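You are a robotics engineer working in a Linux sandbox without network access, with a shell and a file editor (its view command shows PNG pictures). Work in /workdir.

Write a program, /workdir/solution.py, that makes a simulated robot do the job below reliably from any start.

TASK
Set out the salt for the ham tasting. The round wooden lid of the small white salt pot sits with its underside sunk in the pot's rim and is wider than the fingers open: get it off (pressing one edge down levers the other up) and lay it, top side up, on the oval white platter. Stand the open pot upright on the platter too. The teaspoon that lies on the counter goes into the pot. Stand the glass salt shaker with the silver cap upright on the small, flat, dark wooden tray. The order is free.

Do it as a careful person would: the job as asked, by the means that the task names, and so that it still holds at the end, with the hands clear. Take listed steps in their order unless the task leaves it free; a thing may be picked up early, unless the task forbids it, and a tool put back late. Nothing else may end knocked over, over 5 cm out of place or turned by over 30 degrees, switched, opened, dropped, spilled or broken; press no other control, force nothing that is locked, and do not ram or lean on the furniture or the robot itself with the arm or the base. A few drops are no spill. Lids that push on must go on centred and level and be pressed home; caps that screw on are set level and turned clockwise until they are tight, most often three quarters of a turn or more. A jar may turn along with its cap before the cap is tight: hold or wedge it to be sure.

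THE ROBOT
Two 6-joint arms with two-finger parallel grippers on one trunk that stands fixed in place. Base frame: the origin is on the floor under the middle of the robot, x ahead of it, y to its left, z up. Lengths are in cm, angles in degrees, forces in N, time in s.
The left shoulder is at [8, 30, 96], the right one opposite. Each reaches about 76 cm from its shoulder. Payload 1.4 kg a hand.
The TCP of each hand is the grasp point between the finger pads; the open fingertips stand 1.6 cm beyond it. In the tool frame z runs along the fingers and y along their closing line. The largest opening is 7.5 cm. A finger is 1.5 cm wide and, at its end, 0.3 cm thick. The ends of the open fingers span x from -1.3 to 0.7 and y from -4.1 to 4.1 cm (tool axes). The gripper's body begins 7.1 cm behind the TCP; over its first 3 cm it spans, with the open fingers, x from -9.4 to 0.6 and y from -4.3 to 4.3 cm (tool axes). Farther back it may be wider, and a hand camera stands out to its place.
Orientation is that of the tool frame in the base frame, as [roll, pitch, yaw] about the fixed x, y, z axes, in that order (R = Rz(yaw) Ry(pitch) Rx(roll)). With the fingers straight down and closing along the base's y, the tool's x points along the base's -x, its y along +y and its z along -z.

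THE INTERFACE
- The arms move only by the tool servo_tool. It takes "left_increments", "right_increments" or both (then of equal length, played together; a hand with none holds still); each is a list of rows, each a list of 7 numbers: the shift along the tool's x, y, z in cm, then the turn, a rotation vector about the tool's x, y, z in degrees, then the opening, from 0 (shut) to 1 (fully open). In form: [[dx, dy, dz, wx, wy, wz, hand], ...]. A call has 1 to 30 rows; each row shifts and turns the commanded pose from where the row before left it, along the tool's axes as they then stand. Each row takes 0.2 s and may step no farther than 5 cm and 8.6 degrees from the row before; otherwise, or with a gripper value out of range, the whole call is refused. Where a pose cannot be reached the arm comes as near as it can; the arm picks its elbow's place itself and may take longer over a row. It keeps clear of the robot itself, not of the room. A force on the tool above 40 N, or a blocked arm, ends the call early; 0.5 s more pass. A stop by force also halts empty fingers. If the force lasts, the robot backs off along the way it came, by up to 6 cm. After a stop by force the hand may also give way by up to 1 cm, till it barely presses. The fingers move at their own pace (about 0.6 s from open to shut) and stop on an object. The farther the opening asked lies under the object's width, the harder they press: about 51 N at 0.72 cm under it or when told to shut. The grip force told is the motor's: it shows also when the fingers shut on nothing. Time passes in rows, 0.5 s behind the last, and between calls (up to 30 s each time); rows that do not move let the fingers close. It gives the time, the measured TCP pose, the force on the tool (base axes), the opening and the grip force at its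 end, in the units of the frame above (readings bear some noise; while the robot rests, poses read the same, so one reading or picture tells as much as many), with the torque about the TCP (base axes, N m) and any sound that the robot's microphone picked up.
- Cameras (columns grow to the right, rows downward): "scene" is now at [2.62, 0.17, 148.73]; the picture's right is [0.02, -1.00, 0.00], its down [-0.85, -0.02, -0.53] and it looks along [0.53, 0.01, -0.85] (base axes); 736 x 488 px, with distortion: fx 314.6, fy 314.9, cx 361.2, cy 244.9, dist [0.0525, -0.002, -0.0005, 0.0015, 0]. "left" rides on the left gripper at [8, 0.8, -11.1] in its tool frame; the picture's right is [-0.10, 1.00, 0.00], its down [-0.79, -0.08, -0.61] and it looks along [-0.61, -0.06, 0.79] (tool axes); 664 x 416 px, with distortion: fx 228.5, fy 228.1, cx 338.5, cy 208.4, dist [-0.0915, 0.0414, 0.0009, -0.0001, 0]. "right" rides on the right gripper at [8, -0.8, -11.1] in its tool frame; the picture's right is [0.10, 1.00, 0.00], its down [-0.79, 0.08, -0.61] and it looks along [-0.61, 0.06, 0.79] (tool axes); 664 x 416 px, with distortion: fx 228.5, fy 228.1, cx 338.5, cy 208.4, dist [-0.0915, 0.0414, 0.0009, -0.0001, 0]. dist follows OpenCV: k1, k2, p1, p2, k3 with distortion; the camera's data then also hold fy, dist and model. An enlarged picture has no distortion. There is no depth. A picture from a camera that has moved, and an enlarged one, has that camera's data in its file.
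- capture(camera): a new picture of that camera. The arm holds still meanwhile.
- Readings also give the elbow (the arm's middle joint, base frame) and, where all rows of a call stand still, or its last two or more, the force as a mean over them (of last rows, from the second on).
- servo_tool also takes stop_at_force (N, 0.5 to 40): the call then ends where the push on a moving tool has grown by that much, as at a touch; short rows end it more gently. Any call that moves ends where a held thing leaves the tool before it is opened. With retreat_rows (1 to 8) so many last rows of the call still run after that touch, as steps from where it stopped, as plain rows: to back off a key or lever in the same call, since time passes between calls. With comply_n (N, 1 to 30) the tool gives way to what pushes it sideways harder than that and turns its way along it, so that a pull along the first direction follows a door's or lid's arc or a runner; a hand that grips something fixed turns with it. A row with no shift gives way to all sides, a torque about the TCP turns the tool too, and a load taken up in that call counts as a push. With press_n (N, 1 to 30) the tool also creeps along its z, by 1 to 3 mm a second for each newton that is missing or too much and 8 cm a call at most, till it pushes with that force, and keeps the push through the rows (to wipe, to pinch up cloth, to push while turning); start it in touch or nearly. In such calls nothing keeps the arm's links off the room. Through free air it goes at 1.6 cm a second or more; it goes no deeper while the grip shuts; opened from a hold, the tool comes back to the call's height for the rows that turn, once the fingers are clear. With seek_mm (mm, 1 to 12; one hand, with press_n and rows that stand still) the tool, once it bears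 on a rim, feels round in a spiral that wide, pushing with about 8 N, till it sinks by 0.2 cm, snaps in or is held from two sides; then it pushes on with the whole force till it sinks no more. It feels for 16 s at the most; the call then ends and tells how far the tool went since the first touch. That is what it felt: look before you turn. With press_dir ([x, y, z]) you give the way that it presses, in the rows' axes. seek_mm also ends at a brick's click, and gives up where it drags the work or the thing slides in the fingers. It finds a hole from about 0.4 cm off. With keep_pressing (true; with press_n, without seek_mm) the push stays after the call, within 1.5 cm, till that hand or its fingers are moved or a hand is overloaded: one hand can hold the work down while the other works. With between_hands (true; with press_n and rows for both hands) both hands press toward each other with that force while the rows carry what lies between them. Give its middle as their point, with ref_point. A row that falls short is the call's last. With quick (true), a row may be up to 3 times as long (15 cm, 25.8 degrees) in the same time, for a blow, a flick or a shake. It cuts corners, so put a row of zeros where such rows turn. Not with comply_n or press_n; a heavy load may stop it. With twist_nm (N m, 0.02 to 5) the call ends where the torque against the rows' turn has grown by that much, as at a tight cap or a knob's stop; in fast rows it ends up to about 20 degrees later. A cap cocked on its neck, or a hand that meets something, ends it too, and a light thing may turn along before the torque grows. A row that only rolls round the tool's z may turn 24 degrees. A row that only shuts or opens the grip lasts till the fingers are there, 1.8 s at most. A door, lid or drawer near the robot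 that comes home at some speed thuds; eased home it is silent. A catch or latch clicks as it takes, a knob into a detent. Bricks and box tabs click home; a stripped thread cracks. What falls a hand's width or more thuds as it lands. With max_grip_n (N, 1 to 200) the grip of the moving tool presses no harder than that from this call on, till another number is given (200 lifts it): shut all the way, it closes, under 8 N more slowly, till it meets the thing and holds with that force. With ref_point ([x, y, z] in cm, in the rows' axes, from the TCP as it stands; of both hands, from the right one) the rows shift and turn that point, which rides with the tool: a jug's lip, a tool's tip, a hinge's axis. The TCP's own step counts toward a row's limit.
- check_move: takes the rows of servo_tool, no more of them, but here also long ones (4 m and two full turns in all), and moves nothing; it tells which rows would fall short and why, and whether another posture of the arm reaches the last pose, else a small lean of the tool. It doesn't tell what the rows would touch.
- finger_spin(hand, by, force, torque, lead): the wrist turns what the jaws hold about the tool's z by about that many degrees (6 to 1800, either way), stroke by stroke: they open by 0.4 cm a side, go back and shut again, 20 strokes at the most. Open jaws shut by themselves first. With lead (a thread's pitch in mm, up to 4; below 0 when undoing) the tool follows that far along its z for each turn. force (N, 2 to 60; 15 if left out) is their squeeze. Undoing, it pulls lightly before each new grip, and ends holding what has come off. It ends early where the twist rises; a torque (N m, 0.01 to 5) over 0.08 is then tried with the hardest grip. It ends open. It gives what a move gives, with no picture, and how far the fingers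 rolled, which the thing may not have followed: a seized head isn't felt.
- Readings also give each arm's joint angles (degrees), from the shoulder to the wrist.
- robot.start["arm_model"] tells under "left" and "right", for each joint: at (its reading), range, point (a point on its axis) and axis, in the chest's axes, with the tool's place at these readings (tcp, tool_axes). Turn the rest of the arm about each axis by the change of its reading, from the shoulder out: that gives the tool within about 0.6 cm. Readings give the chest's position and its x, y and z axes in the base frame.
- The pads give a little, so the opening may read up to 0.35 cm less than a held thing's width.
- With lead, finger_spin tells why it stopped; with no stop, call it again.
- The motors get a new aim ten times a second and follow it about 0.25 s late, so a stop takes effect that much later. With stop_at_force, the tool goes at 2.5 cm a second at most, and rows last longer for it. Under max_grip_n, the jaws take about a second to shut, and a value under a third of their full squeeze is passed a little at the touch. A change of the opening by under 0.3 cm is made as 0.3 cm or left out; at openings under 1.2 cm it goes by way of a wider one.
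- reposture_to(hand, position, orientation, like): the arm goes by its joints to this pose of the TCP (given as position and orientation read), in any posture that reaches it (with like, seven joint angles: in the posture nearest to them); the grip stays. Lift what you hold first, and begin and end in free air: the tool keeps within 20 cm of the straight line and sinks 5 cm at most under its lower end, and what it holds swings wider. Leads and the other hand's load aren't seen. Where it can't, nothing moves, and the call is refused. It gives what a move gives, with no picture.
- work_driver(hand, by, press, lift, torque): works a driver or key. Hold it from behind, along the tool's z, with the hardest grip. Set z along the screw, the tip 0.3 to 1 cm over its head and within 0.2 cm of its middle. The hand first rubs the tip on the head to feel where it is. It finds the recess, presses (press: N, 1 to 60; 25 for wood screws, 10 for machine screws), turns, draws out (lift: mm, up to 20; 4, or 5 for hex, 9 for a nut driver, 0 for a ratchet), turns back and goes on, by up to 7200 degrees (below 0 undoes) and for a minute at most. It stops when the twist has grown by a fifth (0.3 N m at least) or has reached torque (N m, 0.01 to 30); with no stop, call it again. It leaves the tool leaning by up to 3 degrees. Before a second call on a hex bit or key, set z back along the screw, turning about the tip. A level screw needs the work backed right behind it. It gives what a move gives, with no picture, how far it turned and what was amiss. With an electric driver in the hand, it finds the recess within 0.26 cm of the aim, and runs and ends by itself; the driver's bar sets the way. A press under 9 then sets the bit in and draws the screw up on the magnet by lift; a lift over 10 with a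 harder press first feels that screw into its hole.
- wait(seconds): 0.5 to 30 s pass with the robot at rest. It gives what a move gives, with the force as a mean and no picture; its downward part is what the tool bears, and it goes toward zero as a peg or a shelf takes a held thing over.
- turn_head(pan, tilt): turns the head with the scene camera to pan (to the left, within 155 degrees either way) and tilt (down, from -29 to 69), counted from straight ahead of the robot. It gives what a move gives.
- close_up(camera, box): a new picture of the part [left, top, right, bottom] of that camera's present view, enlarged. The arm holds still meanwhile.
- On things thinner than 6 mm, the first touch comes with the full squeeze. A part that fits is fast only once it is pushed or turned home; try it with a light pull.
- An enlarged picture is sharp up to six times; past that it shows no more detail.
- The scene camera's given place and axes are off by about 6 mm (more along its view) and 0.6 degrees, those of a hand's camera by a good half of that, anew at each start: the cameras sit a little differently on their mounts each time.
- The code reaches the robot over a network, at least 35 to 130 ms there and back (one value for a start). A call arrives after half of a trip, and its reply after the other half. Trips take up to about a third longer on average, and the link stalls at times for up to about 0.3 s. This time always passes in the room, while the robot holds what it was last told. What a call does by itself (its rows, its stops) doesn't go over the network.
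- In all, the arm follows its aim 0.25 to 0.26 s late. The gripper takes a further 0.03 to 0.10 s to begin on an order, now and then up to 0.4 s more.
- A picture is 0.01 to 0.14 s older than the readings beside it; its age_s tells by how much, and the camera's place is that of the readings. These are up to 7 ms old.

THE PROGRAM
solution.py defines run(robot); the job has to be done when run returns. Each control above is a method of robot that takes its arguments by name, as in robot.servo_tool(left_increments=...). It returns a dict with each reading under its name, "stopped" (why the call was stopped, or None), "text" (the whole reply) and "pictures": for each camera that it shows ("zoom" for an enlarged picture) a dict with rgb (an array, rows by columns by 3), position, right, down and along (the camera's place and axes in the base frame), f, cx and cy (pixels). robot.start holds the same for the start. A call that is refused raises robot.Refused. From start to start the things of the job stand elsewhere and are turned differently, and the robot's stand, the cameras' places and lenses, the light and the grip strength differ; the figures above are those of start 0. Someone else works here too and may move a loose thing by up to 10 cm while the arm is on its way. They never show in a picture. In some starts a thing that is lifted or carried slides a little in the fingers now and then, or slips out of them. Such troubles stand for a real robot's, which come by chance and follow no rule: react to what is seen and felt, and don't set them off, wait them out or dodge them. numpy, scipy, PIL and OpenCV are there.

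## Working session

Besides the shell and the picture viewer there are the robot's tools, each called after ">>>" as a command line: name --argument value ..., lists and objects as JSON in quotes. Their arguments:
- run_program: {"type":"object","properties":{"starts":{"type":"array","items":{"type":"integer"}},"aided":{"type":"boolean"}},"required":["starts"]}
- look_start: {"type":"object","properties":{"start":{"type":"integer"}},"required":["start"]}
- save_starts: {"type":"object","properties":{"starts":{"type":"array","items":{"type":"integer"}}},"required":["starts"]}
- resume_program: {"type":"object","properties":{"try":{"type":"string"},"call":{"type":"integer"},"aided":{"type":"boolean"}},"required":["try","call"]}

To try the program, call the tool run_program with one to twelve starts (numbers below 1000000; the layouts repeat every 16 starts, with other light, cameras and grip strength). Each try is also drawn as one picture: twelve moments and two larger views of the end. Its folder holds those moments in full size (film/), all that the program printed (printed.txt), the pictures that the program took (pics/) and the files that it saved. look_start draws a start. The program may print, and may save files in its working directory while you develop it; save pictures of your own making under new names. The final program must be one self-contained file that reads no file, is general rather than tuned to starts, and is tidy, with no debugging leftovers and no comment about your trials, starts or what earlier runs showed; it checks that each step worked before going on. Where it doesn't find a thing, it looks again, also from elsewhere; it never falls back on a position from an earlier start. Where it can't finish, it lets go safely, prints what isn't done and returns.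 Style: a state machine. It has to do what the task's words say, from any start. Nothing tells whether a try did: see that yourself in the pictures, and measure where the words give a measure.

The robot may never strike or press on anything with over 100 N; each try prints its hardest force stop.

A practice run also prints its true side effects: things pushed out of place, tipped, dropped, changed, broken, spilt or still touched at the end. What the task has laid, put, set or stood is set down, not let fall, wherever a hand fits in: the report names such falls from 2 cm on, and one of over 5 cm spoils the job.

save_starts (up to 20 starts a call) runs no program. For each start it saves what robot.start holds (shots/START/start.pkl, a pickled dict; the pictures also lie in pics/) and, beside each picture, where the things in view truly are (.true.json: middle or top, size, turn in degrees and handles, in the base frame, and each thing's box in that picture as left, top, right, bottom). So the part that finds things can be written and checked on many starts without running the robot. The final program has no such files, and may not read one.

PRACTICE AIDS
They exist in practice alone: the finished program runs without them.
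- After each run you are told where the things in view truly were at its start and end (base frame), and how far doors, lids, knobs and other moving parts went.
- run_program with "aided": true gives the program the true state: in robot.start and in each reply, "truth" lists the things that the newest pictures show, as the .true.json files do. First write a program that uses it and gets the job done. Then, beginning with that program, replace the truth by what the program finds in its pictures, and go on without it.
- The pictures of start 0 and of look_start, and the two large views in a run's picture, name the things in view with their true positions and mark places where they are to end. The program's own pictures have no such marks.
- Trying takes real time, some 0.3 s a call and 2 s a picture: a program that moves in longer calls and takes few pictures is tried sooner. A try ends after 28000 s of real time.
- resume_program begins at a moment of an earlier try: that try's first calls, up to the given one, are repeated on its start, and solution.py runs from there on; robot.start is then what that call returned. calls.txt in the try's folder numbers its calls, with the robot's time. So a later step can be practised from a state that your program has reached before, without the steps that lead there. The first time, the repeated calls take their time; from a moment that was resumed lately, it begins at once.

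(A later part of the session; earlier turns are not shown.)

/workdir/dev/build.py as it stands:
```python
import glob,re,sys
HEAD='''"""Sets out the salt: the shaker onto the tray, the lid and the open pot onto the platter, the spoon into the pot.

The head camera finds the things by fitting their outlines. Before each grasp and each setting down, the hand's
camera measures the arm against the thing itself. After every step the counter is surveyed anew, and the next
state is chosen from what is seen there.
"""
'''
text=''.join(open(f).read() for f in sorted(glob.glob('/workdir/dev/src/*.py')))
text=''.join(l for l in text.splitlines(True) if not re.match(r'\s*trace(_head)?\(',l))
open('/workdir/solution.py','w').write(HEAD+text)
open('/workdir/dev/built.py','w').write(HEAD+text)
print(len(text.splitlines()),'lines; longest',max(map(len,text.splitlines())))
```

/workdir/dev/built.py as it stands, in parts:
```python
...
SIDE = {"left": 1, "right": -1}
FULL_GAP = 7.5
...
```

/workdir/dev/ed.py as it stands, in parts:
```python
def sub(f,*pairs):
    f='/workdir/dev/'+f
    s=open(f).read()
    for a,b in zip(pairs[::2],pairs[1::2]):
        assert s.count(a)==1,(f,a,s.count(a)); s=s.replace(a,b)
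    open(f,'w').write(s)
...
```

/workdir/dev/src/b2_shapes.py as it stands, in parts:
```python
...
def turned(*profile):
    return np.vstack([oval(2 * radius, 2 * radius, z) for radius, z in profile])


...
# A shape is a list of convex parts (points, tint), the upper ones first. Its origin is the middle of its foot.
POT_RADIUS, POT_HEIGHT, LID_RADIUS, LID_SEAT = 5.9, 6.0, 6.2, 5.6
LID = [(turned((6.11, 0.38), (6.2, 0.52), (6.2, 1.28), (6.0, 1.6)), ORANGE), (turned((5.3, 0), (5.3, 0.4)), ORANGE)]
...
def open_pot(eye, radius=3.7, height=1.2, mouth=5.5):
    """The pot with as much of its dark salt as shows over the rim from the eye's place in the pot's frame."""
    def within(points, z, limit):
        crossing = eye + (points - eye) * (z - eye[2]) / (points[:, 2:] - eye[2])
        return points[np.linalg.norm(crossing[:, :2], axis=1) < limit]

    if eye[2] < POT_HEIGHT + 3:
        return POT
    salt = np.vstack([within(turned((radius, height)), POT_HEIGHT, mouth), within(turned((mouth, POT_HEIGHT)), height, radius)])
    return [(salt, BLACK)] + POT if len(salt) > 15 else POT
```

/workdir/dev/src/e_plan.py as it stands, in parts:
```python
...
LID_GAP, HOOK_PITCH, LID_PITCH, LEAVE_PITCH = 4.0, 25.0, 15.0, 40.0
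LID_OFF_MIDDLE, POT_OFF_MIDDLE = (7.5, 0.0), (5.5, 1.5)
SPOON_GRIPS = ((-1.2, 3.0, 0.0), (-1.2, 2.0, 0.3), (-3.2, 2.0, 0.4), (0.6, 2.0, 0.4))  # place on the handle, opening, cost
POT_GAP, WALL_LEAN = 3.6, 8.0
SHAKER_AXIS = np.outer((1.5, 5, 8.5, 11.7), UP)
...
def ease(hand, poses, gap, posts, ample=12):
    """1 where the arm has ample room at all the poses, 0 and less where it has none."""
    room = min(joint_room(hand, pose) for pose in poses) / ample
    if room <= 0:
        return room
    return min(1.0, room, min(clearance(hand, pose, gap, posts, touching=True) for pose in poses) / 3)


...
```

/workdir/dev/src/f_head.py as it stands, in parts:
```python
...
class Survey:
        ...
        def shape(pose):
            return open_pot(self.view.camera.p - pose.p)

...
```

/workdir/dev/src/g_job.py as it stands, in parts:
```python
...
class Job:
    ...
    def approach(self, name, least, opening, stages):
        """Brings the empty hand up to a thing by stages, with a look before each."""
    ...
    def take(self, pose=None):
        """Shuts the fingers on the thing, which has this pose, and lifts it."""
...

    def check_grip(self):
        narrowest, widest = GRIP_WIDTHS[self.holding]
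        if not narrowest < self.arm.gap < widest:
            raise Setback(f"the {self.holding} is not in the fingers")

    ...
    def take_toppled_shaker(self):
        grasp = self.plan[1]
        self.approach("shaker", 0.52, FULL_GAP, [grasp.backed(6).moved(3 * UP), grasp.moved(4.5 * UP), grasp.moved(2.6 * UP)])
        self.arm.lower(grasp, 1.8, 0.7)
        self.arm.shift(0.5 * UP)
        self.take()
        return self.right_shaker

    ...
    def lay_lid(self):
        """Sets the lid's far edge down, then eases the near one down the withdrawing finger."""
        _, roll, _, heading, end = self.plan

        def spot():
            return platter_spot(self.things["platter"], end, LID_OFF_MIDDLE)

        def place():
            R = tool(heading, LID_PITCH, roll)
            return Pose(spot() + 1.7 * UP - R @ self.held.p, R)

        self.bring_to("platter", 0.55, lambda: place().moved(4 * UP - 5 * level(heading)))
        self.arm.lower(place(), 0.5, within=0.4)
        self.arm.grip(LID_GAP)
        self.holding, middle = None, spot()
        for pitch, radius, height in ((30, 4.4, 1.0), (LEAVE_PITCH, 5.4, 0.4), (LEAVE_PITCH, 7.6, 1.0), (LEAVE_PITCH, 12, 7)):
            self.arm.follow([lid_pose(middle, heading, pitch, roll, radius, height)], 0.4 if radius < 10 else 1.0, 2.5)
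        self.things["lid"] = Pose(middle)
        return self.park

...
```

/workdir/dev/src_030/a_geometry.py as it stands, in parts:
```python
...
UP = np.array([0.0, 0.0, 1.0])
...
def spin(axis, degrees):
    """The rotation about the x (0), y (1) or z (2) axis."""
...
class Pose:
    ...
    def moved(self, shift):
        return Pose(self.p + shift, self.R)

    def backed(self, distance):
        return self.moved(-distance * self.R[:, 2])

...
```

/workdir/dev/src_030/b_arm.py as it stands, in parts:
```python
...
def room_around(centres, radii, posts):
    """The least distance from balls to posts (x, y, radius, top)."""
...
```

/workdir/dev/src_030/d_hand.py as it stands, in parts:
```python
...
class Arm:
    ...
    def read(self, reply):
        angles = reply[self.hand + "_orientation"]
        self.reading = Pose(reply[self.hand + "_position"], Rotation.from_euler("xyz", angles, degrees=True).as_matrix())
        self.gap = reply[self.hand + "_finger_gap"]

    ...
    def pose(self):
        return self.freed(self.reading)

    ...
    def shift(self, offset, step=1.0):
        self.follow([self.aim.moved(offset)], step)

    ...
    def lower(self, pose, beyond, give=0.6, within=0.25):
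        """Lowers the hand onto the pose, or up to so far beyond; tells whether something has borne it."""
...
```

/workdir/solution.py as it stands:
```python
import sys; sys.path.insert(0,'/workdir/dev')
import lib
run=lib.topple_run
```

```bash
cd /workdir/runs; grep -l 'left the tool' */printed.txt | while read f; do echo "$f: $(grep 'left the tool' $f | cut -d: -f1 | tr '\n' ' ')"; done; ls -d 0[12]* 03* | cut -c1-3 | uniq -c | tr '\n' ';'
```

```text
019_start35/printed.txt: dip_spoon 
021_start45/printed.txt: dip_spoon 
022_start45/printed.txt: stand_pot 
024_start107/printed.txt: dip_spoon 
028_start55/printed.txt: stand_shaker 
028_start57/printed.txt: dip_spoon dip_spoon 
030_start68/printed.txt: take_spoon dip_spoon take_spoon 
030_start70/printed.txt: stand_shaker 
      1 010;      1 011;      2 012;      8 013;      1 014;      1 015;      1 016;      1 017;      2 018;      7 019;      5 020;      6 021;      2 022;      1 023;     12 024;      3 025;      1 026;      1 027;     12 028;      3 029;     10 030;      1 031;      6 032;
```

```bash
cd /workdir/dev; python build.py; python -m pyflakes ../solution.py 2>&1 | head; awk 'length>125{print FILENAME": "FNR": "length}' ../solution.py; grep -nE 'trace|open\(|import|truth|start [0-9]|debug' ../solution.py; python - <<'E'
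import ast,re
src=open('/workdir/solution.py').read(); t=ast.parse(src)
names=set()
for n in ast.walk(t):
    if isinstance(n,(ast.FunctionDef,ast.ClassDef)): names.add(n.name)
for n in t.body:
    if isinstance(n,ast.Assign):
        for x in ast.walk(n):
            if isinstance(x,ast.Name) and isinstance(x.ctx,ast.Store): names.add(x.id)
print('used once:',[n for n in names if len(re.findall(r'\b'+n+r'\b',src))<2])
E
sed -n '/^def free_spots/,/^def plan_pot/p' ../solution.py
```

```text
1375 lines; longest 128
python3.13: No module named pyflakes
../solution.py: 164: 128
../solution.py: 754: 126
../solution.py: 1268: 126
../solution.py: 1315: 126
7:import itertools
8:import math
10:import cv2
11:import numpy as np
12:from scipy.spatial.transform import Rotation
80:        cosine = (np.trace(self.R.T @ other.R) - 1) / 2
used once: ['__matmul__', 'POT_RADIUS', 'LID_RADIUS']
def free_spots(things, posts, near):
    """The best free places within the part of the counter that the things span."""
    places = np.array([pose.p for pose in things.values()])
    (front, right, _), (_, left, _) = places.min(0) + 3, places.max(0) - 3
    spots = [np.array([x, y, COUNTER]) for x in front + np.arange(0, 13, 4) for y in np.arange(right, left, 4)]
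    return sorted(spots, key=lambda spot: np.linalg.norm(spot - near) / 8 - min(8, room_around(spot[None], 0.0, posts)))[:8]


def plan_righting(things, rank=0):
    """A toppled shaker is stood on a free spot. Where its cap lies out of reach for that, it is first turned round."""
    shaker, posts, others = things["shaker"], posts_of(things, "shaker"), posts_of(things, "shaker", "tray")
    lying = shaker @ ON_ITS_SIDE.inverse()
    ends = [Pose(spot, spin(2, turn)) for spot in free_spots(things, posts, lying.p) for turn in range(0, 360, 20)]
    ends += [end @ ON_ITS_SIDE for end in ends if end.R[0, 0] < min(0.2, lying.R[0, 0] - 0.3)]
    ends = [end for end in ends if room_around(end @ SHAKER_AXIS, 2.4, posts) > 1]

    def grasps():
        for hand, way, pitch, lean in itertools.product(SIDE, (0, 180), (48, 56, 64, 72, 108, 116, 124), (0, 8, -8, 16, -16)):
            grasp = lying @ Pose([0.5, 0, 2.0 + abs(lean) / 18], spin(2, way) @ spin(0, lean) @ tool(0, pitch))
            room = ease(hand, [grasp, grasp.backed(3), grasp.moved(4 * UP)], FULL_GAP, others, 7)
            if room > 0.15:
                yield room, (lean / 25) ** 2 + 2 * (grasp.R[:, 2] @ lying.R[:, 0] > 0), hand, grasp

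    def settings(hand, grasp):
        grip, posture = shaker.inverse() @ grasp, joints_at(hand, grasp)[0]
        for end in ends:
            pose = end @ grip
            swing = np.max(np.abs(joints_at(hand, pose)[0] - posture))
            room = ease(hand, [pose, pose.backed(6), pose.moved(4 * UP)], FULL_GAP, posts, 7)
            yield room, swing / 300 + toppled(end) * (2 + end.R[0, 2] / 2), end

    def options():
        for room, cost, hand, grasp in sorted(grasps(), key=lambda grasp: grasp[1] - grasp[0])[:16]:
            setting, end = best(settings(hand, grasp))
            yield room, cost + 1 - setting, (hand, grasp, end)
    return best(options(), rank)


def plan_pot(things, rank=0):
```

```bash
cd /workdir/dev; cat > /tmp/e.py <<'E'
import sys; sys.path.insert(0,'/workdir/dev')
from ed import *
sub('src/b2_shapes.py' if 'POT_RADIUS, POT_HEIGHT' in open('/workdir/dev/src/b2_shapes.py').read() else 'src/a_geometry.py',
'POT_RADIUS, POT_HEIGHT, LID_RADIUS, LID_SEAT = 5.9, 6.0, 6.2, 5.6','POT_HEIGHT, LID_SEAT = 6.0, 5.6',
'''    salt = np.vstack([within(turned((radius, height)), POT_HEIGHT, mouth), within(turned((mouth, POT_HEIGHT)), height, radius)])
''','''    salt = np.vstack([within(turned((radius, height)), POT_HEIGHT, mouth),
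                      within(turned((mouth, POT_HEIGHT)), height, radius)])
''')
sub('src/e_plan.py','''    return sorted(spots, key=lambda spot: np.linalg.norm(spot - near) / 8 - min(8, room_around(spot[None], 0.0, posts)))[:8]
''','''    spots.sort(key=lambda spot: np.linalg.norm(spot - near) / 8 - min(8, room_around(spot[None], 0.0, posts)))
    return spots[:8]
''','''        for hand, way, pitch, lean in itertools.product(SIDE, (0, 180), (48, 56, 64, 72, 108, 116, 124), (0, 8, -8, 16, -16)):
''','''        pitches = (48, 56, 64, 72, 108, 116, 124)
        for hand, way, pitch, lean in itertools.product(SIDE, (0, 180), pitches, (0, 8, -8, 16, -16)):
''','''                yield room, (lean / 25) ** 2 + 2 * (grasp.R[:, 2] @ lying.R[:, 0] > 0), hand, grasp
''','''                from_foot = grasp.R[:, 2] @ lying.R[:, 0] > 0
                yield room, (lean / 25) ** 2 + 2 * from_foot, hand, grasp
''','''SPOON_GRIPS = ((-1.2, 3.0, 0.0), (-1.2, 2.0, 0.3), (-3.2, 2.0, 0.4), (0.6, 2.0, 0.4))  # place on the handle, opening, cost
''','''# Grips on the spoon: place on the handle, opening, cost.
SPOON_GRIPS = ((-1.2, 3.0, 0.0), (-1.2, 2.0, 0.3), (-3.2, 2.0, 0.4), (0.6, 2.0, 0.4))
''')
sub('src/g_job.py','''        self.approach("shaker", 0.52, FULL_GAP, [grasp.backed(6).moved(3 * UP), grasp.moved(4.5 * UP), grasp.moved(2.6 * UP)])
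        self.arm.lower(grasp, 1.8, 0.7)
        self.arm.shift(0.5 * UP)
        self.take()
''','''        stages = [grasp.backed(6).moved(3 * UP), grasp.moved(4.5 * UP), grasp.moved(2.6 * UP)]
        self.approach("shaker", 0.52, FULL_GAP, stages)
        self.take_off_counter(grasp)
''','''        self.arm.lower(grasp, 1.8, 0.7)
        self.arm.shift(0.5 * UP)
        self.take()
        return self.dip_spoon''','''        self.take_off_counter(grasp)
        return self.dip_spoon''','''    def check_grip(self):''','''    def take_off_counter(self, grasp):
        """Feels for the counter with the fingertips and takes the thing from just above it."""
        self.arm.lower(grasp, 1.8, 0.7)
        self.arm.shift(0.5 * UP)
        self.take()

    def check_grip(self):''','''        for pitch, radius, height in ((30, 4.4, 1.0), (LEAVE_PITCH, 5.4, 0.4), (LEAVE_PITCH, 7.6, 1.0), (LEAVE_PITCH, 12, 7)):
''','''        way_out = (30, 4.4, 1.0), (LEAVE_PITCH, 5.4, 0.4), (LEAVE_PITCH, 7.6, 1.0), (LEAVE_PITCH, 12, 7)
        for pitch, radius, height in way_out:
''')
E
python /tmp/e.py; python build.py; awk 'length>120{print FNR": "length": "$0}' ../solution.py; python -c "
import sys; sys.path.insert(0,'/workdir'); import solution; print('ok')"; rm -rf /workdir/__pycache__
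```

```text
1384 lines; longest 124
319: 124:             maps = cv2.initUndistortRectifyMap(K, np.array(picture["dist"], float), None, K, rgb.shape[1::-1], cv2.CV_32FC1)
492: 121:         self.reading = Pose(reply[self.hand + "_position"], Rotation.from_euler("xyz", angles, degrees=True).as_matrix())
733: 123:                     yield ease(hand, [pose, pose.backed(back), pose.moved(4 * UP)], FULL_GAP, posts), abs(turn) / 200, pose
839: 124:     return {"spoon", "pot"} <= set(things) and np.linalg.norm((things["spoon"] @ [4.7, 0, 0.9] - things["pot"].p)[:2]) < 4.8
849: 122:         for hand, way, pitch, lean in itertools.product(SIDE, (0, 180), range(45, 130, 10), (0, 5, -5, 10, -10, 14, -14)):
926: 122:         tiles = [Pose(middle + [x, y, 0], spin(2, turn)) for x in (-12, 12) for y in (-36, -12, 12, 36) for turn in turns]
ok
```

```bash
cd /workdir/dev; cat > /tmp/e.py <<'E'
import sys; sys.path.insert(0,'/workdir/dev')
from ed import *
sub('src/c_view.py','''            maps = cv2.initUndistortRectifyMap(K, np.array(picture["dist"], float), None, K, rgb.shape[1::-1], cv2.CV_32FC1)
''','''            distortion = np.array(picture["dist"], float)
            maps = cv2.initUndistortRectifyMap(K, distortion, None, K, rgb.shape[1::-1], cv2.CV_32FC1)
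''')
sub('src/d_hand.py','''        angles = reply[self.hand + "_orientation"]
        self.reading = Pose(reply[self.hand + "_position"], Rotation.from_euler("xyz", angles, degrees=True).as_matrix())
''','''        axes = Rotation.from_euler("xyz", reply[self.hand + "_orientation"], degrees=True).as_matrix()
        self.reading = Pose(reply[self.hand + "_position"], axes)
''')
sub('src/e_plan.py','''                    yield ease(hand, [pose, pose.backed(back), pose.moved(4 * UP)], FULL_GAP, posts), abs(turn) / 200, pose
''','''                    room = ease(hand, [pose, pose.backed(back), pose.moved(4 * UP)], FULL_GAP, posts)
                    yield room, abs(turn) / 200, pose
''','''    return {"spoon", "pot"} <= set(things) and np.linalg.norm((things["spoon"] @ [4.7, 0, 0.9] - things["pot"].p)[:2]) < 4.8
''','''    if not {"spoon", "pot"} <= set(things):
        return False
    return np.linalg.norm((things["spoon"] @ [4.7, 0, 0.9] - things["pot"].p)[:2]) < 4.8
''','''        for hand, way, pitch, lean in itertools.product(SIDE, (0, 180), range(45, 130, 10), (0, 5, -5, 10, -10, 14, -14)):
''','''        leans = (0, 5, -5, 10, -10, 14, -14)
        for hand, way, pitch, lean in itertools.product(SIDE, (0, 180), range(45, 130, 10), leans):
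''')
sub('src/f_head.py','''        tiles = [Pose(middle + [x, y, 0], spin(2, turn)) for x in (-12, 12) for y in (-36, -12, 12, 36) for turn in turns]
''','''        tiles = [Pose(middle + [x, y, 0], spin(2, turn))
                 for x, y, turn in itertools.product((-12, 12), (-36, -12, 12, 36), turns)]
''')
E
python /tmp/e.py; python build.py; awk 'length>120{print FNR": "length": "$0}' ../solution.py; python -B -c "
import sys; sys.path.insert(0,'/workdir'); import solution; print('ok')"; cp ../solution.py solution_033.py
```

```text
1390 lines; longest 120
ok
```

>>> run_program --starts '[112,113,114,115,116,117,118,119,120,121,122,123]'

```text
start 112: the program ran to its end; ended at 267 s after 175 calls; force stops 0; side effects: none; picture: runs/033_start112/film.png
truly, at the start (base frame, cm): salt bowl lid middle [50.0, 27.6, 96.4], turned -90.0 degrees; serving platter middle [69.5, 10.6, 91.4], turned -90.0 degrees; teaspoon middle [44.4, 5.5, 90.7], turned -119.0 degrees; salt bowl middle [50.0, 27.6, 93.0], turned -90.0 degrees; salt shaker middle [44.8, -12.3, 96.1], turned -1.0 degrees; mill tray middle [50.5, -24.0, 90.4], turned 7.0 degrees; salt shaker cap middle [44.8, -12.3, 102.6], turned -1.0 degrees
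truly, at the end (base frame, cm): salt bowl lid middle [68.8, 3.3, 91.7], turned -108.0 degrees; serving platter middle [69.4, 10.7, 91.4], turned -89.0 degrees; teaspoon middle [70.5, 15.0, 95.5], turned 164.0 degrees; salt bowl middle [67.7, 15.7, 93.6], turned -102.0 degrees; salt shaker middle [51.1, -23.9, 97.0], turned -19.0 degrees; mill tray middle [50.5, -24.0, 90.4], turned 7.0 degrees; hob four zone key middle [45.8, 63.8, 90.6], slid to -0.0 (shut 0.0, open 0.2); hob three zone key middle [45.8, 67.8, 90.6], slid to -0.0 (shut 0.0, open 0.2); hob two zone key middle [45.8, 71.8, 90.6], slid to -0.0 (shut 0.0, open 0.2); salt shaker cap middle [51.1, -23.9, 103.5], turned -19.0 degrees; hob one zone key middle [45.8, 75.8, 90.6], slid to -0.0 (shut 0.0, open 0.2)
truly, parts that move: hob four zone key slides from 0 (shut) to 2 (open) mm: -0 at the start, -0 to -0 on the way, -0 at the end; hob three zone key slides from 0 (shut) to 2 (open) mm: -0 at the start, -0 to -0 on the way, -0 at the end; hob two zone key slides from 0 (shut) to 2 (open) mm: -0 at the start, -0 to -0 on the way, -0 at the end; hob one zone key slides from 0 (shut) to 2 (open) mm: -0 at the start, -0 to -0 on the way, -0 at the end; linen top drawer slides from 0 (shut) to 410 (open) mm: 0 at the start, 0 to 0 on the way, 0 at the end
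The salt is set out.

start 113: the program ran to its end; ended at 310 s after 191 calls; force stops 0; side effects: none; picture: runs/033_start113/film.png
truly, at the start (base frame, cm): salt bowl lid middle [50.0, 34.8, 96.4], turned -90.0 degrees; serving platter middle [69.5, 17.8, 91.4], turned -90.0 degrees; teaspoon middle [46.4, 15.5, 90.7], turned 93.0 degrees; salt bowl middle [50.0, 34.8, 93.0], turned -90.0 degrees; salt shaker middle [47.8, 3.4, 96.1], turned 53.0 degrees; mill tray middle [49.4, -15.9, 90.4], turned -46.0 degrees; hob four zone key middle [45.8, 73.8, 90.6], slid to -0.0 (shut 0.0, open 0.2); hob three zone key middle [45.8, 77.8, 90.6], slid to -0.0 (shut 0.0, open 0.2); hob two zone key middle [45.8, 81.8, 90.6], slid to -0.0 (shut 0.0, open 0.2); hob one zone key middle [45.8, 85.8, 90.6], slid to -0.0 (shut 0.0, open 0.2); hob plus key middle [45.8, 91.8, 90.6], slid to -0.0 (shut 0.0, open 0.2); salt shaker cap middle [47.8, 3.4, 102.6], turned 53.0 degrees
truly, at the end (base frame, cm): salt bowl lid middle [69.0, 10.5, 91.7], turned -109.0 degrees; serving platter middle [69.4, 18.0, 91.4], turned -88.0 degrees; teaspoon middle [70.2, 22.1, 95.4], turned 121.0 degrees; salt bowl middle [68.8, 23.7, 93.6], turned -142.0 degrees; salt shaker middle [49.8, -16.0, 97.0], turned 32.0 degrees; mill tray middle [49.4, -15.9, 90.4], turned -46.0 degrees; hob four zone key middle [45.8, 73.8, 90.6], slid to -0.0 (shut 0.0, open 0.2); hob three zone key middle [45.8, 77.8, 90.6], slid to -0.0 (shut 0.0, open 0.2); salt shaker cap middle [49.8, -16.0, 103.5], turned 32.0 degrees
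truly, parts that move: hob four zone key slides from 0 (shut) to 2 (open) mm: -0 at the start, -0 to -0 on the way, -0 at the end; hob three zone key slides from 0 (shut) to 2 (open) mm: -0 at the start, -0 to -0 on the way, -0 at the end; hob two zone key slides from 0 (shut) to 2 (open) mm: -0 at the start, -0 to -0 on the way, -0 at the end; hob one zone key slides from 0 (shut) to 2 (open) mm: -0 at the start, -0 to -0 on the way, -0 at the end; hob plus key slides from 0 (shut) to 2 (open) mm: -0 at the start, -0 to -0 on the way, -0 at the end; linen top drawer slides from 0 (shut) to 410 (open) mm: 0 at the start, 0 to 0 on the way, 0 at the end
take_spoon: the spoon is not where it was seen
The salt is set out.

start 114: the program ran to its end; ended at 290 s after 178 calls; force stops 0; side effects: none; picture: runs/033_start114/film.png
truly, at the start (base frame, cm): salt bowl lid middle [41.9, 17.0, 96.4], turned -90.0 degrees; serving platter middle [61.4, 0.0, 91.4], turned -90.0 degrees; teaspoon middle [39.1, -1.6, 90.7], turned -59.0 degrees; salt bowl middle [41.9, 17.0, 93.0], turned -90.0 degrees; salt shaker middle [45.1, -14.2, 96.1], turned -83.0 degrees; mill tray middle [51.8, -29.4, 90.4], turned -128.0 degrees; hob four zone key middle [40.8, 58.8, 90.6], slid to -0.0 (shut 0.0, open 0.2); hob three zone key middle [40.8, 62.8, 90.6], slid to -0.0 (shut 0.0, open 0.2); salt shaker cap middle [45.1, -14.2, 102.6], turned -83.0 degrees
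truly, at the end (base frame, cm): salt bowl lid middle [61.1, -7.3, 91.7], turned -99.0 degrees; serving platter middle [61.3, 0.2, 91.4], turned -88.0 degrees; teaspoon middle [64.8, 8.8, 95.5], turned -178.0 degrees; salt bowl middle [62.0, 8.3, 93.6], turned -146.0 degrees; salt shaker middle [52.6, -29.6, 97.0], turned -104.0 degrees; mill tray middle [51.9, -29.4, 90.4], turned -128.0 degrees; hob four zone key middle [40.8, 58.8, 90.6], slid to -0.0 (shut 0.0, open 0.2); hob three zone key middle [40.8, 62.8, 90.6], slid to -0.0 (shut 0.0, open 0.2); hob two zone key middle [40.8, 66.8, 90.6], slid to -0.0 (shut 0.0, open 0.2); hob one zone key middle [40.8, 70.8, 90.6], slid to -0.0 (shut 0.0, open 0.2); salt shaker cap middle [52.6, -29.6, 103.5], turned -104.0 degrees
truly, parts that move: hob four zone key slides from 0 (shut) to 2 (open) mm: -0 at the start, -0 to -0 on the way, -0 at the end; hob three zone key slides from 0 (shut) to 2 (open) mm: -0 at the start, -0 to -0 on the way, -0 at the end; hob two zone key slides from 0 (shut) to 2 (open) mm: -0 at the start, -0 to -0 on the way, -0 at the end; hob one zone key slides from 0 (shut) to 2 (open) mm: -0 at the start, -0 to -0 on the way, -0 at the end; hob plus key slides from 0 (shut) to 2 (open) mm: -0 at the start, -0 to -0 on the way, -0 at the end; hob minus key slides from 0 (shut) to 2 (open) mm: -0 at the start, -0 to -0 on the way, -0 at the end; linen top drawer slides from 0 (shut) to 410 (open) mm: 0 at the start, 0 to 0 on the way, 0 at the end
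withdraw: the left arm stopped: left hand out of reach, approached as far as the arm can
The salt is set out.

start 115: the program ran to its end; ended at 278 s after 177 calls; force stops 0; side effects: none; picture: runs/033_start115/film.png
truly, at the start (base frame, cm): salt bowl lid middle [50.0, 4.2, 96.4], turned -90.0 degrees; serving platter middle [69.5, -12.8, 91.4], turned -90.0 degrees; teaspoon middle [44.6, -7.1, 90.7], turned 13.0 degrees; salt bowl middle [50.0, 4.2, 93.0], turned -90.0 degrees; salt shaker middle [52.5, -22.2, 96.1], turned 124.0 degrees; mill tray middle [47.9, -34.8, 90.4], turned -81.0 degrees; salt shaker cap middle [52.5, -22.2, 102.6], turned 124.0 degrees; hob four zone key middle [45.8, 53.8, 90.6], slid to -0.0 (shut 0.0, open 0.2); hob three zone key middle [45.8, 57.8, 90.6], slid to -0.0 (shut 0.0, open 0.2)
truly, at the end (base frame, cm): salt bowl lid middle [70.4, -5.2, 91.7], turned -103.0 degrees; serving platter middle [69.5, -12.8, 91.4], turned -90.0 degrees; teaspoon middle [68.9, -15.0, 95.6], turned -105.0 degrees; salt bowl middle [68.1, -18.1, 93.6], turned -131.0 degrees; salt shaker middle [48.7, -34.7, 97.0], turned 105.0 degrees; mill tray middle [47.9, -34.8, 90.4], turned -81.0 degrees; hob four zone key middle [45.8, 53.8, 90.6], slid to -0.0 (shut 0.0, open 0.2); hob three zone key middle [45.8, 57.8, 90.6], slid to -0.0 (shut 0.0, open 0.2); salt shaker cap middle [48.7, -34.7, 103.5], turned 105.0 degrees; hob two zone key middle [45.8, 61.8, 90.6], slid to -0.0 (shut 0.0, open 0.2); hob one zone key middle [45.8, 65.8, 90.6], slid to -0.0 (shut 0.0, open 0.2); hob plus key middle [45.8, 71.8, 90.6], slid to -0.0 (shut 0.0, open 0.2)
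truly, parts that move: hob four zone key slides from 0 (shut) to 2 (open) mm: -0 at the start, -0 to -0 on the way, -0 at the end; hob three zone key slides from 0 (shut) to 2 (open) mm: -0 at the start, -0 to -0 on the way, -0 at the end; hob two zone key slides from 0 (shut) to 2 (open) mm: -0 at the start, -0 to -0 on the way, -0 at the end; hob one zone key slides from 0 (shut) to 2 (open) mm: -0 at the start, -0 to -0 on the way, -0 at the end; hob plus key slides from 0 (shut) to 2 (open) mm: -0 at the start, -0 to -0 on the way, -0 at the end; hob minus key slides from 0 (shut) to 2 (open) mm: -0 at the start, -0 to -0 on the way, -0 at the end; linen top drawer slides from 0 (shut) to 410 (open) mm: 0 at the start, 0 to 0 on the way, 0 at the end
The salt is set out.

start 116: the program ran to its end; ended at 402 s after 227 calls; force stops 0; side effects: none; picture: runs/033_start116/film.png
truly, at the start (base frame, cm): salt bowl lid middle [45.0, 13.1, 96.4], turned -90.0 degrees; serving platter middle [64.5, -3.9, 91.4], turned -90.0 degrees; teaspoon middle [39.9, -2.2, 90.7], turned 35.0 degrees; salt bowl middle [45.0, 13.1, 93.0], turned -90.0 degrees; salt shaker middle [39.4, -12.8, 96.1], turned -5.0 degrees; mill tray middle [50.1, -33.4, 90.4], turned 34.0 degrees; hob four zone key middle [40.8, 48.8, 90.6], slid to -0.0 (shut 0.0, open 0.2); hob three zone key middle [40.8, 52.8, 90.6], slid to -0.0 (shut 0.0, open 0.2); hob two zone key middle [40.8, 56.8, 90.6], slid to -0.0 (shut 0.0, open 0.2); hob one zone key middle [40.8, 60.8, 90.6], slid to -0.0 (shut 0.0, open 0.2); salt shaker cap middle [39.4, -12.8, 102.6], turned -5.0 degrees; hob top drawer middle [54.3, 62.0, 71.1], slid to 0.0 (shut 0.0, open 41.0); linen top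 drawer middle [51.9, -13.5, 58.0], slid to 0.0 (shut 0.0, open 41.0)
truly, at the end (base frame, cm): salt bowl lid middle [64.0, 3.5, 91.7], turned -75.0 degrees; serving platter middle [64.5, -3.9, 91.4], turned -90.0 degrees; teaspoon middle [34.4, -3.1, 90.1], turned 0.0 degrees; salt bowl middle [63.9, -8.3, 93.6], turned -88.0 degrees; salt shaker middle [50.4, -33.2, 97.0], turned -34.0 degrees; mill tray middle [50.1, -33.4, 90.4], turned 34.0 degrees; salt shaker cap middle [50.4, -33.2, 103.5], turned -34.0 degrees
truly, parts that move: hob four zone key slides from 0 (shut) to 2 (open) mm: -0 at the start, -0 to -0 on the way, -0 at the end; hob three zone key slides from 0 (shut) to 2 (open) mm: -0 at the start, -0 to -0 on the way, -0 at the end; hob two zone key slides from 0 (shut) to 2 (open) mm: -0 at the start, -0 to -0 on the way, -0 at the end; hob one zone key slides from 0 (shut) to 2 (open) mm: -0 at the start, -0 to -0 on the way, -0 at the end; hob top drawer slides from 0 (shut) to 410 (open) mm: 0 at the start, 0 to 0 on the way, 0 at the end; linen top drawer slides from 0 (shut) to 410 (open) mm: 0 at the start, 0 to 0 on the way, 0 at the end; hob plus key slides from 0 (shut) to 2 (open) mm: -0 at the start, -0 to -0 on the way, -0 at the end; hob minus key slides from 0 (shut) to 2 (open) mm: -0 at the start, -0 to -0 on the way, -0 at the end
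dip_spoon: the left arm stopped: stopped in row 5 (left hand): the held thing left the tool; the commanded pose is now the measured one
dip_spoon: the left arm stopped: stopped in row 10 (left hand): the held thing left the tool; the commanded pose is now the measured one
Not done: the spoon is not in the pot

start 117: the program ran to its end; ended at 280 s after 178 calls; force stops 0; side effects: none; picture: runs/033_start117/film.png
truly, at the start (base frame, cm): salt bowl lid middle [46.9, 32.0, 96.4], turned -90.0 degrees; serving platter middle [66.4, 15.0, 91.4], turned -90.0 degrees; teaspoon middle [45.7, 18.5, 90.7], turned -135.0 degrees; salt bowl middle [46.9, 32.0, 93.0], turned -90.0 degrees; salt shaker middle [45.0, 3.3, 96.1], turned 64.0 degrees; mill tray middle [57.1, -14.3, 90.4], turned -18.0 degrees; hob four zone key middle [45.8, 73.8, 90.6], slid to -0.0 (shut 0.0, open 0.2); hob three zone key middle [45.8, 77.8, 90.6], slid to -0.0 (shut 0.0, open 0.2); hob two zone key middle [45.8, 81.8, 90.6], slid to -0.0 (shut 0.0, open 0.2); hob one zone key middle [45.8, 85.8, 90.6], slid to -0.0 (shut 0.0, open 0.2); hob plus key middle [45.8, 91.8, 90.6], slid to -0.0 (shut 0.0, open 0.2); salt shaker cap middle [45.0, 3.3, 102.6], turned 64.0 degrees; hob minus key middle [45.8, 95.8, 90.6], slid to -0.0 (shut 0.0, open 0.2); hob power key middle [45.8, 99.8, 90.6], slid to -0.0 (shut 0.0, open 0.2)
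truly, at the end (base frame, cm): salt bowl lid middle [66.6, 6.8, 91.8], turned -120.0 degrees; serving platter middle [66.4, 15.0, 91.4], turned -90.0 degrees; teaspoon middle [65.8, 17.4, 95.4], turned 143.0 degrees; salt bowl middle [64.6, 19.3, 93.6], turned -126.0 degrees; salt shaker middle [56.8, -14.4, 97.0], turned 41.0 degrees; mill tray middle [57.1, -14.3, 90.4], turned -18.0 degrees; hob four zone key middle [45.8, 73.8, 90.6], slid to -0.0 (shut 0.0, open 0.2)
truly, parts that move: hob four zone key slides from 0 (shut) to 2 (open) mm: -0 at the start, -0 to -0 on the way, -0 at the end; hob three zone key slides from 0 (shut) to 2 (open) mm: -0 at the start, -0 to -0 on the way, -0 at the end; hob two zone key slides from 0 (shut) to 2 (open) mm: -0 at the start, -0 to -0 on the way, -0 at the end; hob one zone key slides from 0 (shut) to 2 (open) mm: -0 at the start, -0 to -0 on the way, -0 at the end; hob plus key slides from 0 (shut) to 2 (open) mm: -0 at the start, -0 to -0 on the way, -0 at the end; hob minus key slides from 0 (shut) to 2 (open) mm: -0 at the start, -0 to -0 on the way, -0 at the end; hob power key slides from 0 (shut) to 2 (open) mm: -0 at the start, -0 to -0 on the way, -0 at the end; linen top drawer slides from 0 (shut) to 410 (open) mm: 0 at the start, 0 to 0 on the way, 0 at the end
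The salt is set out.

start 118: the program ran to its end; ended at 286 s after 175 calls; force stops 0; side effects: none; picture: runs/033_start118/film.png
truly, at the start (base frame, cm): salt bowl lid middle [45.6, 12.0, 96.4], turned -90.0 degrees; serving platter middle [65.1, -5.0, 91.4], turned -90.0 degrees; teaspoon middle [46.8, -6.9, 90.7], turned -77.0 degrees; salt bowl middle [45.6, 12.0, 93.0], turned -90.0 degrees; salt shaker middle [42.4, -26.2, 96.1], turned 138.0 degrees; mill tray middle [57.9, -30.8, 90.4], turned 165.0 degrees; salt shaker cap middle [42.4, -26.2, 102.6], turned 138.0 degrees; hob four zone key middle [45.8, 53.8, 90.6], slid to -0.0 (shut 0.0, open 0.2); hob three zone key middle [45.8, 57.8, 90.6], slid to -0.0 (shut 0.0, open 0.2)
truly, at the end (base frame, cm): salt bowl lid middle [64.4, 2.2, 91.7], turned -75.0 degrees; serving platter middle [65.1, -5.0, 91.4], turned -90.0 degrees; teaspoon middle [66.1, -8.3, 95.5], turned -147.0 degrees; salt bowl middle [63.7, -9.9, 93.6], turned -115.0 degrees; salt shaker middle [58.5, -30.9, 97.0], turned 131.0 degrees; mill tray middle [57.9, -30.8, 90.4], turned 165.0 degrees; hob four zone key middle [45.8, 53.8, 90.6], slid to -0.0 (shut 0.0, open 0.2); hob three zone key middle [45.8, 57.8, 90.6], slid to -0.0 (shut 0.0, open 0.2); hob two zone key middle [45.8, 61.8, 90.6], slid to -0.0 (shut 0.0, open 0.2); hob one zone key middle [45.8, 65.8, 90.6], slid to -0.0 (shut 0.0, open 0.2); salt shaker cap middle [58.5, -30.9, 103.5], turned 131.0 degrees
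truly, parts that move: hob four zone key slides from 0 (shut) to 2 (open) mm: -0 at the start, -0 to -0 on the way, -0 at the end; hob three zone key slides from 0 (shut) to 2 (open) mm: -0 at the start, -0 to -0 on the way, -0 at the end; hob two zone key slides from 0 (shut) to 2 (open) mm: -0 at the start, -0 to -0 on the way, -0 at the end; hob one zone key slides from 0 (shut) to 2 (open) mm: -0 at the start, -0 to -0 on the way, -0 at the end; hob plus key slides from 0 (shut) to 2 (open) mm: -0 at the start, -0 to -0 on the way, -0 at the end; hob minus key slides from 0 (shut) to 2 (open) mm: -0 at the start, -0 to -0 on the way, -0 at the end; linen top drawer slides from 0 (shut) to 410 (open) mm: 0 at the start, 0 to 0 on the way, 0 at the end
The salt is set out.

start 119: the program ran to its end; ended at 292 s after 189 calls; force stops 0; side effects: none; picture: runs/033_start119/film.png
truly, at the start (base frame, cm): salt bowl lid middle [43.5, 22.0, 96.4], turned -90.0 degrees; serving platter middle [63.0, 5.0, 91.4], turned -90.0 degrees; teaspoon middle [43.3, 3.9, 90.7], turned -44.0 degrees; salt bowl middle [43.5, 22.0, 93.0], turned -90.0 degrees; salt shaker middle [45.8, -7.6, 96.1], turned 57.0 degrees; mill tray middle [65.2, -22.5, 90.4], turned -1.0 degrees; salt shaker cap middle [45.8, -7.6, 102.6], turned 57.0 degrees; hob four zone key middle [45.8, 63.8, 90.6], slid to -0.0 (shut 0.0, open 0.2)
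truly, at the end (base frame, cm): salt bowl lid middle [62.2, -1.8, 91.7], turned -118.0 degrees; serving platter middle [62.9, 5.2, 91.4], turned -88.0 degrees; teaspoon middle [64.7, 11.6, 95.6], turned -147.0 degrees; salt bowl middle [62.1, 10.3, 93.6], turned -115.0 degrees; salt shaker middle [65.6, -22.2, 97.0], turned 34.0 degrees; mill tray middle [65.2, -22.5, 90.4], turned -2.0 degrees; hob four zone key middle [45.8, 63.8, 90.6], slid to -0.0 (shut 0.0, open 0.2); hob three zone key middle [45.8, 67.8, 90.6], slid to -0.0 (shut 0.0, open 0.2); hob two zone key middle [45.8, 71.8, 90.6], slid to -0.0 (shut 0.0, open 0.2)
truly, parts that move: hob four zone key slides from 0 (shut) to 2 (open) mm: -0 at the start, -0 to -0 on the way, -0 at the end; hob three zone key slides from 0 (shut) to 2 (open) mm: -0 at the start, -0 to -0 on the way, -0 at the end; hob two zone key slides from 0 (shut) to 2 (open) mm: -0 at the start, -0 to -0 on the way, -0 at the end; linen top drawer slides from 0 (shut) to 410 (open) mm: 0 at the start, 0 to 0 on the way, 0 at the end
The salt is set out.

start 120: the program ran to its end; ended at 278 s after 182 calls; force stops 0; side effects: none; picture: runs/033_start120/film.png
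truly, at the start (base frame, cm): salt bowl lid middle [45.0, 1.6, 96.4], turned -90.0 degrees; serving platter middle [64.5, -15.4, 91.4], turned -90.0 degrees; teaspoon middle [43.0, -14.8, 90.7], turned -45.0 degrees; salt bowl middle [45.0, 1.6, 93.0], turned -90.0 degrees; salt shaker middle [37.8, -27.6, 96.1], turned 64.0 degrees; mill tray middle [53.0, -38.4, 90.4], turned 0.0 degrees; salt shaker cap middle [37.8, -27.6, 102.6], turned 64.0 degrees; hob four zone key middle [40.8, 53.8, 90.6], slid to -0.0 (shut 0.0, open 0.2); hob three zone key middle [40.8, 57.8, 90.6], slid to -0.0 (shut 0.0, open 0.2); hob top drawer middle [54.3, 67.0, 71.1], slid to 0.0 (shut 0.0, open 41.0)
truly, at the end (base frame, cm): salt bowl lid middle [66.3, -7.7, 91.8], turned -112.0 degrees; serving platter middle [64.5, -15.4, 91.4], turned -90.0 degrees; teaspoon middle [66.2, -19.8, 95.5], turned -150.0 degrees; salt bowl middle [63.7, -20.9, 93.6], turned -104.0 degrees; salt shaker middle [53.3, -38.5, 97.0], turned 51.0 degrees; mill tray middle [53.0, -38.4, 90.4], turned 0.0 degrees; hob four zone key middle [40.8, 53.8, 90.6], slid to -0.0 (shut 0.0, open 0.2); hob three zone key middle [40.8, 57.8, 90.6], slid to -0.0 (shut 0.0, open 0.2); hob two zone key middle [40.8, 61.8, 90.6], slid to -0.0 (shut 0.0, open 0.2); hob one zone key middle [40.8, 65.8, 90.6], slid to -0.0 (shut 0.0, open 0.2); salt shaker cap middle [53.3, -38.5, 103.5], turned 51.0 degrees; hob plus key middle [40.8, 71.8, 90.6], slid to -0.0 (shut 0.0, open 0.2); hob minus key middle [40.8, 75.8, 90.6], slid to -0.0 (shut 0.0, open 0.2)
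truly, parts that move: hob four zone key slides from 0 (shut) to 2 (open) mm: -0 at the start, -0 to -0 on the way, -0 at the end; hob three zone key slides from 0 (shut) to 2 (open) mm: -0 at the start, -0 to -0 on the way, -0 at the end; hob top drawer slides from 0 (shut) to 410 (open) mm: 0 at the start, 0 to 0 on the way, 0 at the end; hob two zone key slides from 0 (shut) to 2 (open) mm: -0 at the start, -0 to -0 on the way, -0 at the end; hob one zone key slides from 0 (shut) to 2 (open) mm: -0 at the start, -0 to -0 on the way, -0 at the end; hob plus key slides from 0 (shut) to 2 (open) mm: -0 at the start, -0 to -0 on the way, -0 at the end; hob minus key slides from 0 (shut) to 2 (open) mm: -0 at the start, -0 to -0 on the way, -0 at the end; linen top drawer slides from 0 (shut) to 410 (open) mm: 0 at the start, 0 to 0 on the way, 0 at the end
The salt is set out.

start 121: the program ran to its end; ended at 293 s after 173 calls; force stops 0; side effects: none; picture: runs/033_start121/film.png
truly, at the start (base frame, cm): salt bowl lid middle [40.0, 16.1, 96.4], turned -90.0 degrees; serving platter middle [59.5, -0.9, 91.4], turned -90.0 degrees; teaspoon middle [37.1, -11.3, 90.7], turned -157.0 degrees; salt bowl middle [40.0, 16.1, 93.0], turned -90.0 degrees; salt shaker middle [41.2, -20.1, 96.1], turned -15.0 degrees; mill tray middle [58.9, -33.0, 90.4], turned 52.0 degrees; hob four zone key middle [35.8, 53.8, 90.6], slid to -0.0 (shut 0.0, open 0.2); hob three zone key middle [35.8, 57.8, 90.6], slid to -0.0 (shut 0.0, open 0.2); salt shaker cap middle [41.2, -20.1, 102.6], turned -15.0 degrees; hob two zone key middle [35.8, 61.8, 90.6], slid to -0.0 (shut 0.0, open 0.2); hob one zone key middle [35.8, 65.8, 90.6], slid to -0.0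 (shut 0.0, open 0.2); spoon rest middle [71.3, 28.5, 91.0], turned -90.0 degrees
truly, at the end (base frame, cm): salt bowl lid middle [59.2, -7.7, 91.7], turned -117.0 degrees; serving platter middle [59.4, -0.7, 91.4], turned -88.0 degrees; teaspoon middle [61.5, 4.8, 95.4], turned -168.0 degrees; salt bowl middle [58.9, 4.3, 93.6], turned -120.0 degrees; salt shaker middle [58.9, -32.9, 97.0], turned -34.0 degrees; mill tray middle [58.9, -33.0, 90.4], turned 52.0 degrees; hob four zone key middle [35.8, 53.8, 90.6], slid to -0.0 (shut 0.0, open 0.2); hob three zone key middle [35.8, 57.8, 90.6], slid to -0.0 (shut 0.0, open 0.2); hob two zone key middle [35.8, 61.8, 90.6], slid to -0.0 (shut 0.0, open 0.2); hob one zone key middle [35.8, 65.8, 90.6], slid to -0.0 (shut 0.0, open 0.2); salt shaker cap middle [58.9, -32.9, 103.5], turned -34.0 degrees
truly, parts that move: hob four zone key slides from 0 (shut) to 2 (open) mm: -0 at the start, -0 to -0 on the way, -0 at the end; hob three zone key slides from 0 (shut) to 2 (open) mm: -0 at the start, -0 to -0 on the way, -0 at the end; hob two zone key slides from 0 (shut) to 2 (open) mm: -0 at the start, -0 to -0 on the way, -0 at the end; hob one zone key slides from 0 (shut) to 2 (open) mm: -0 at the start, -0 to -0 on the way, -0 at the end; hob plus key slides from 0 (shut) to 2 (open) mm: -0 at the start, -0 to -0 on the way, -0 at the end; hob minus key slides from 0 (shut) to 2 (open) mm: -0 at the start, -0 to -0 on the way, -0 at the end; hob power key slides from 0 (shut) to 2 (open) mm: -0 at the start, -0 to -0 on the way, -0 at the end; linen top drawer slides from 0 (shut) to 410 (open) mm: 0 at the start, 0 to 0 on the way, 0 at the end
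The salt is set out.

start 122: the program ran to its end; ended at 272 s after 182 calls; force stops 0; side effects: none; picture: runs/033_start122/film.png
truly, at the start (base frame, cm): salt bowl lid middle [50.0, -11.9, 96.4], turned -90.0 degrees; serving platter middle [69.5, -28.9, 91.4], turned -90.0 degrees; teaspoon middle [48.6, -33.5, 90.7], turned 160.0 degrees; salt bowl middle [50.0, -11.9, 93.0], turned -90.0 degrees; salt shaker middle [43.2, -43.1, 96.1], turned 95.0 degrees; mill tray middle [48.5, -55.2, 90.4], turned -71.0 degrees; hob four zone key middle [45.8, 33.8, 90.6], slid to -0.0 (shut 0.0, open 0.2); hob two zone key middle [45.8, 41.8, 90.6], slid to -0.0 (shut 0.0, open 0.2); hob one zone key middle [45.8, 45.8, 90.6], slid to -0.0 (shut 0.0, open 0.2); hob plus key middle [45.8, 51.8, 90.6], slid to -0.0 (shut 0.0, open 0.2); hob minus key middle [45.8, 55.8, 90.6], slid to -0.0 (shut 0.0, open 0.2); hob power key middle [45.8, 59.8, 90.6], slid to -0.0 (shut 0.0, open 0.2); hob top drawer middle [59.3, 47.0, 71.1], slid to 0.0 (shut 0.0, open 41.0); linen top drawer middle [56.9, -28.5, 58.0], slid to 0.0 (shut 0.0, open 41.0)
truly, at the end (base frame, cm): salt bowl lid middle [69.9, -21.8, 91.7], turned -106.0 degrees; serving platter middle [69.5, -28.9, 91.4], turned -90.0 degrees; teaspoon middle [71.1, -32.9, 95.6], turned -152.0 degrees; salt bowl middle [68.3, -34.5, 93.6], turned -81.0 degrees; salt shaker middle [49.2, -55.6, 97.0], turned 84.0 degrees; mill tray middle [48.5, -55.2, 90.4], turned -71.0 degrees; salt shaker cap middle [49.2, -55.6, 103.5], turned 84.0 degrees; hob one zone key middle [45.8, 45.8, 90.6], slid to -0.0 (shut 0.0, open 0.2); hob plus key middle [45.8, 51.8, 90.6], slid to -0.0 (shut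 0.0, open 0.2); hob two zone key middle [45.8, 41.8, 90.6], slid to -0.0 (shut 0.0, open 0.2); hob minus key middle [45.8, 55.8, 90.6], slid to -0.0 (shut 0.0, open 0.2); hob three zone key middle [45.8, 37.8, 90.6], slid to -0.0 (shut 0.0, open 0.2); hob power key middle [45.8, 59.8, 90.6], slid to -0.0 (shut 0.0, open 0.2); hob four zone key middle [45.8, 33.8, 90.6], slid to -0.0 (shut 0.0, open 0.2)
truly, parts that move: hob four zone key slides from 0 (shut) to 2 (open) mm: -0 at the start, -0 to -0 on the way, -0 at the end; hob two zone key slides from 0 (shut) to 2 (open) mm: -0 at the start, -0 to -0 on the way, -0 at the end; hob one zone key slides from 0 (shut) to 2 (open) mm: -0 at the start, -0 to -0 on the way, -0 at the end; hob plus key slides from 0 (shut) to 2 (open) mm: -0 at the start, -0 to -0 on the way, -0 at the end; hob minus key slides from 0 (shut) to 2 (open) mm: -0 at the start, -0 to -0 on the way, -0 at the end; hob power key slides from 0 (shut) to 2 (open) mm: -0 at the start, -0 to -0 on the way, -0 at the end; hob top drawer slides from 0 (shut) to 410 (open) mm: 0 at the start, 0 to 0 on the way, 0 at the end; linen top drawer slides from 0 (shut) to 410 (open) mm: 0 at the start, 0 to 0 on the way, 0 at the end
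The salt is set out.

start 123: the program ran to its end; ended at 292 s after 182 calls; force stops 0; side effects: none; picture: runs/033_start123/film.png
truly, at the start (base frame, cm): salt bowl lid middle [50.0, -0.5, 96.4], turned -90.0 degrees; serving platter middle [69.5, -17.5, 91.4], turned -90.0 degrees; teaspoon middle [43.3, -16.5, 90.7], turned 78.0 degrees; salt bowl middle [50.0, -0.5, 93.0], turned -90.0 degrees; salt shaker middle [47.0, -29.9, 96.1], turned -91.0 degrees; mill tray middle [58.0, -40.5, 90.4], turned 0.0 degrees; salt shaker cap middle [47.0, -29.9, 102.6], turned -91.0 degrees; hob four zone key middle [45.8, 53.8, 90.6], slid to -0.0 (shut 0.0, open 0.2); hob three zone key middle [45.8, 57.8, 90.6], slid to -0.0 (shut 0.0, open 0.2); linen top drawer middle [56.9, -8.5, 58.0], slid to 0.0 (shut 0.0, open 41.0)
truly, at the end (base frame, cm): salt bowl lid middle [70.7, -10.1, 91.7], turned -104.0 degrees; serving platter middle [69.5, -17.5, 91.4], turned -90.0 degrees; teaspoon middle [68.6, -20.0, 95.5], turned -94.0 degrees; salt bowl middle [67.9, -22.8, 93.6], turned -117.0 degrees; salt shaker middle [58.1, -40.7, 97.0], turned -103.0 degrees; mill tray middle [58.0, -40.5, 90.4], turned 0.0 degrees; hob four zone key middle [45.8, 53.8, 90.6], slid to -0.0 (shut 0.0, open 0.2); hob three zone key middle [45.8, 57.8, 90.6], slid to -0.0 (shut 0.0, open 0.2); hob two zone key middle [45.8, 61.8, 90.6], slid to -0.0 (shut 0.0, open 0.2); hob one zone key middle [45.8, 65.8, 90.6], slid to -0.0 (shut 0.0, open 0.2); salt shaker cap middle [58.1, -40.7, 103.5], turned -103.0 degrees
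truly, parts that move: hob four zone key slides from 0 (shut) to 2 (open) mm: -0 at the start, -0 to -0 on the way, -0 at the end; hob three zone key slides from 0 (shut) to 2 (open) mm: -0 at the start, -0 to -0 on the way, -0 at the end; linen top drawer slides from 0 (shut) to 410 (open) mm: 0 at the start, 0 to 0 on the way, 0 at the end; hob two zone key slides from 0 (shut) to 2 (open) mm: -0 at the start, -0 to -0 on the way, -0 at the end; hob one zone key slides from 0 (shut) to 2 (open) mm: -0 at the start, -0 to -0 on the way, -0 at the end; hob plus key slides from 0 (shut) to 2 (open) mm: -0 at the start, -0 to -0 on the way, -0 at the end; tap lever turns from 0 (shut) to 60 (open) degrees: 0 at the start, 0 to 0 on the way, 0 at the end
The salt is set out.
```

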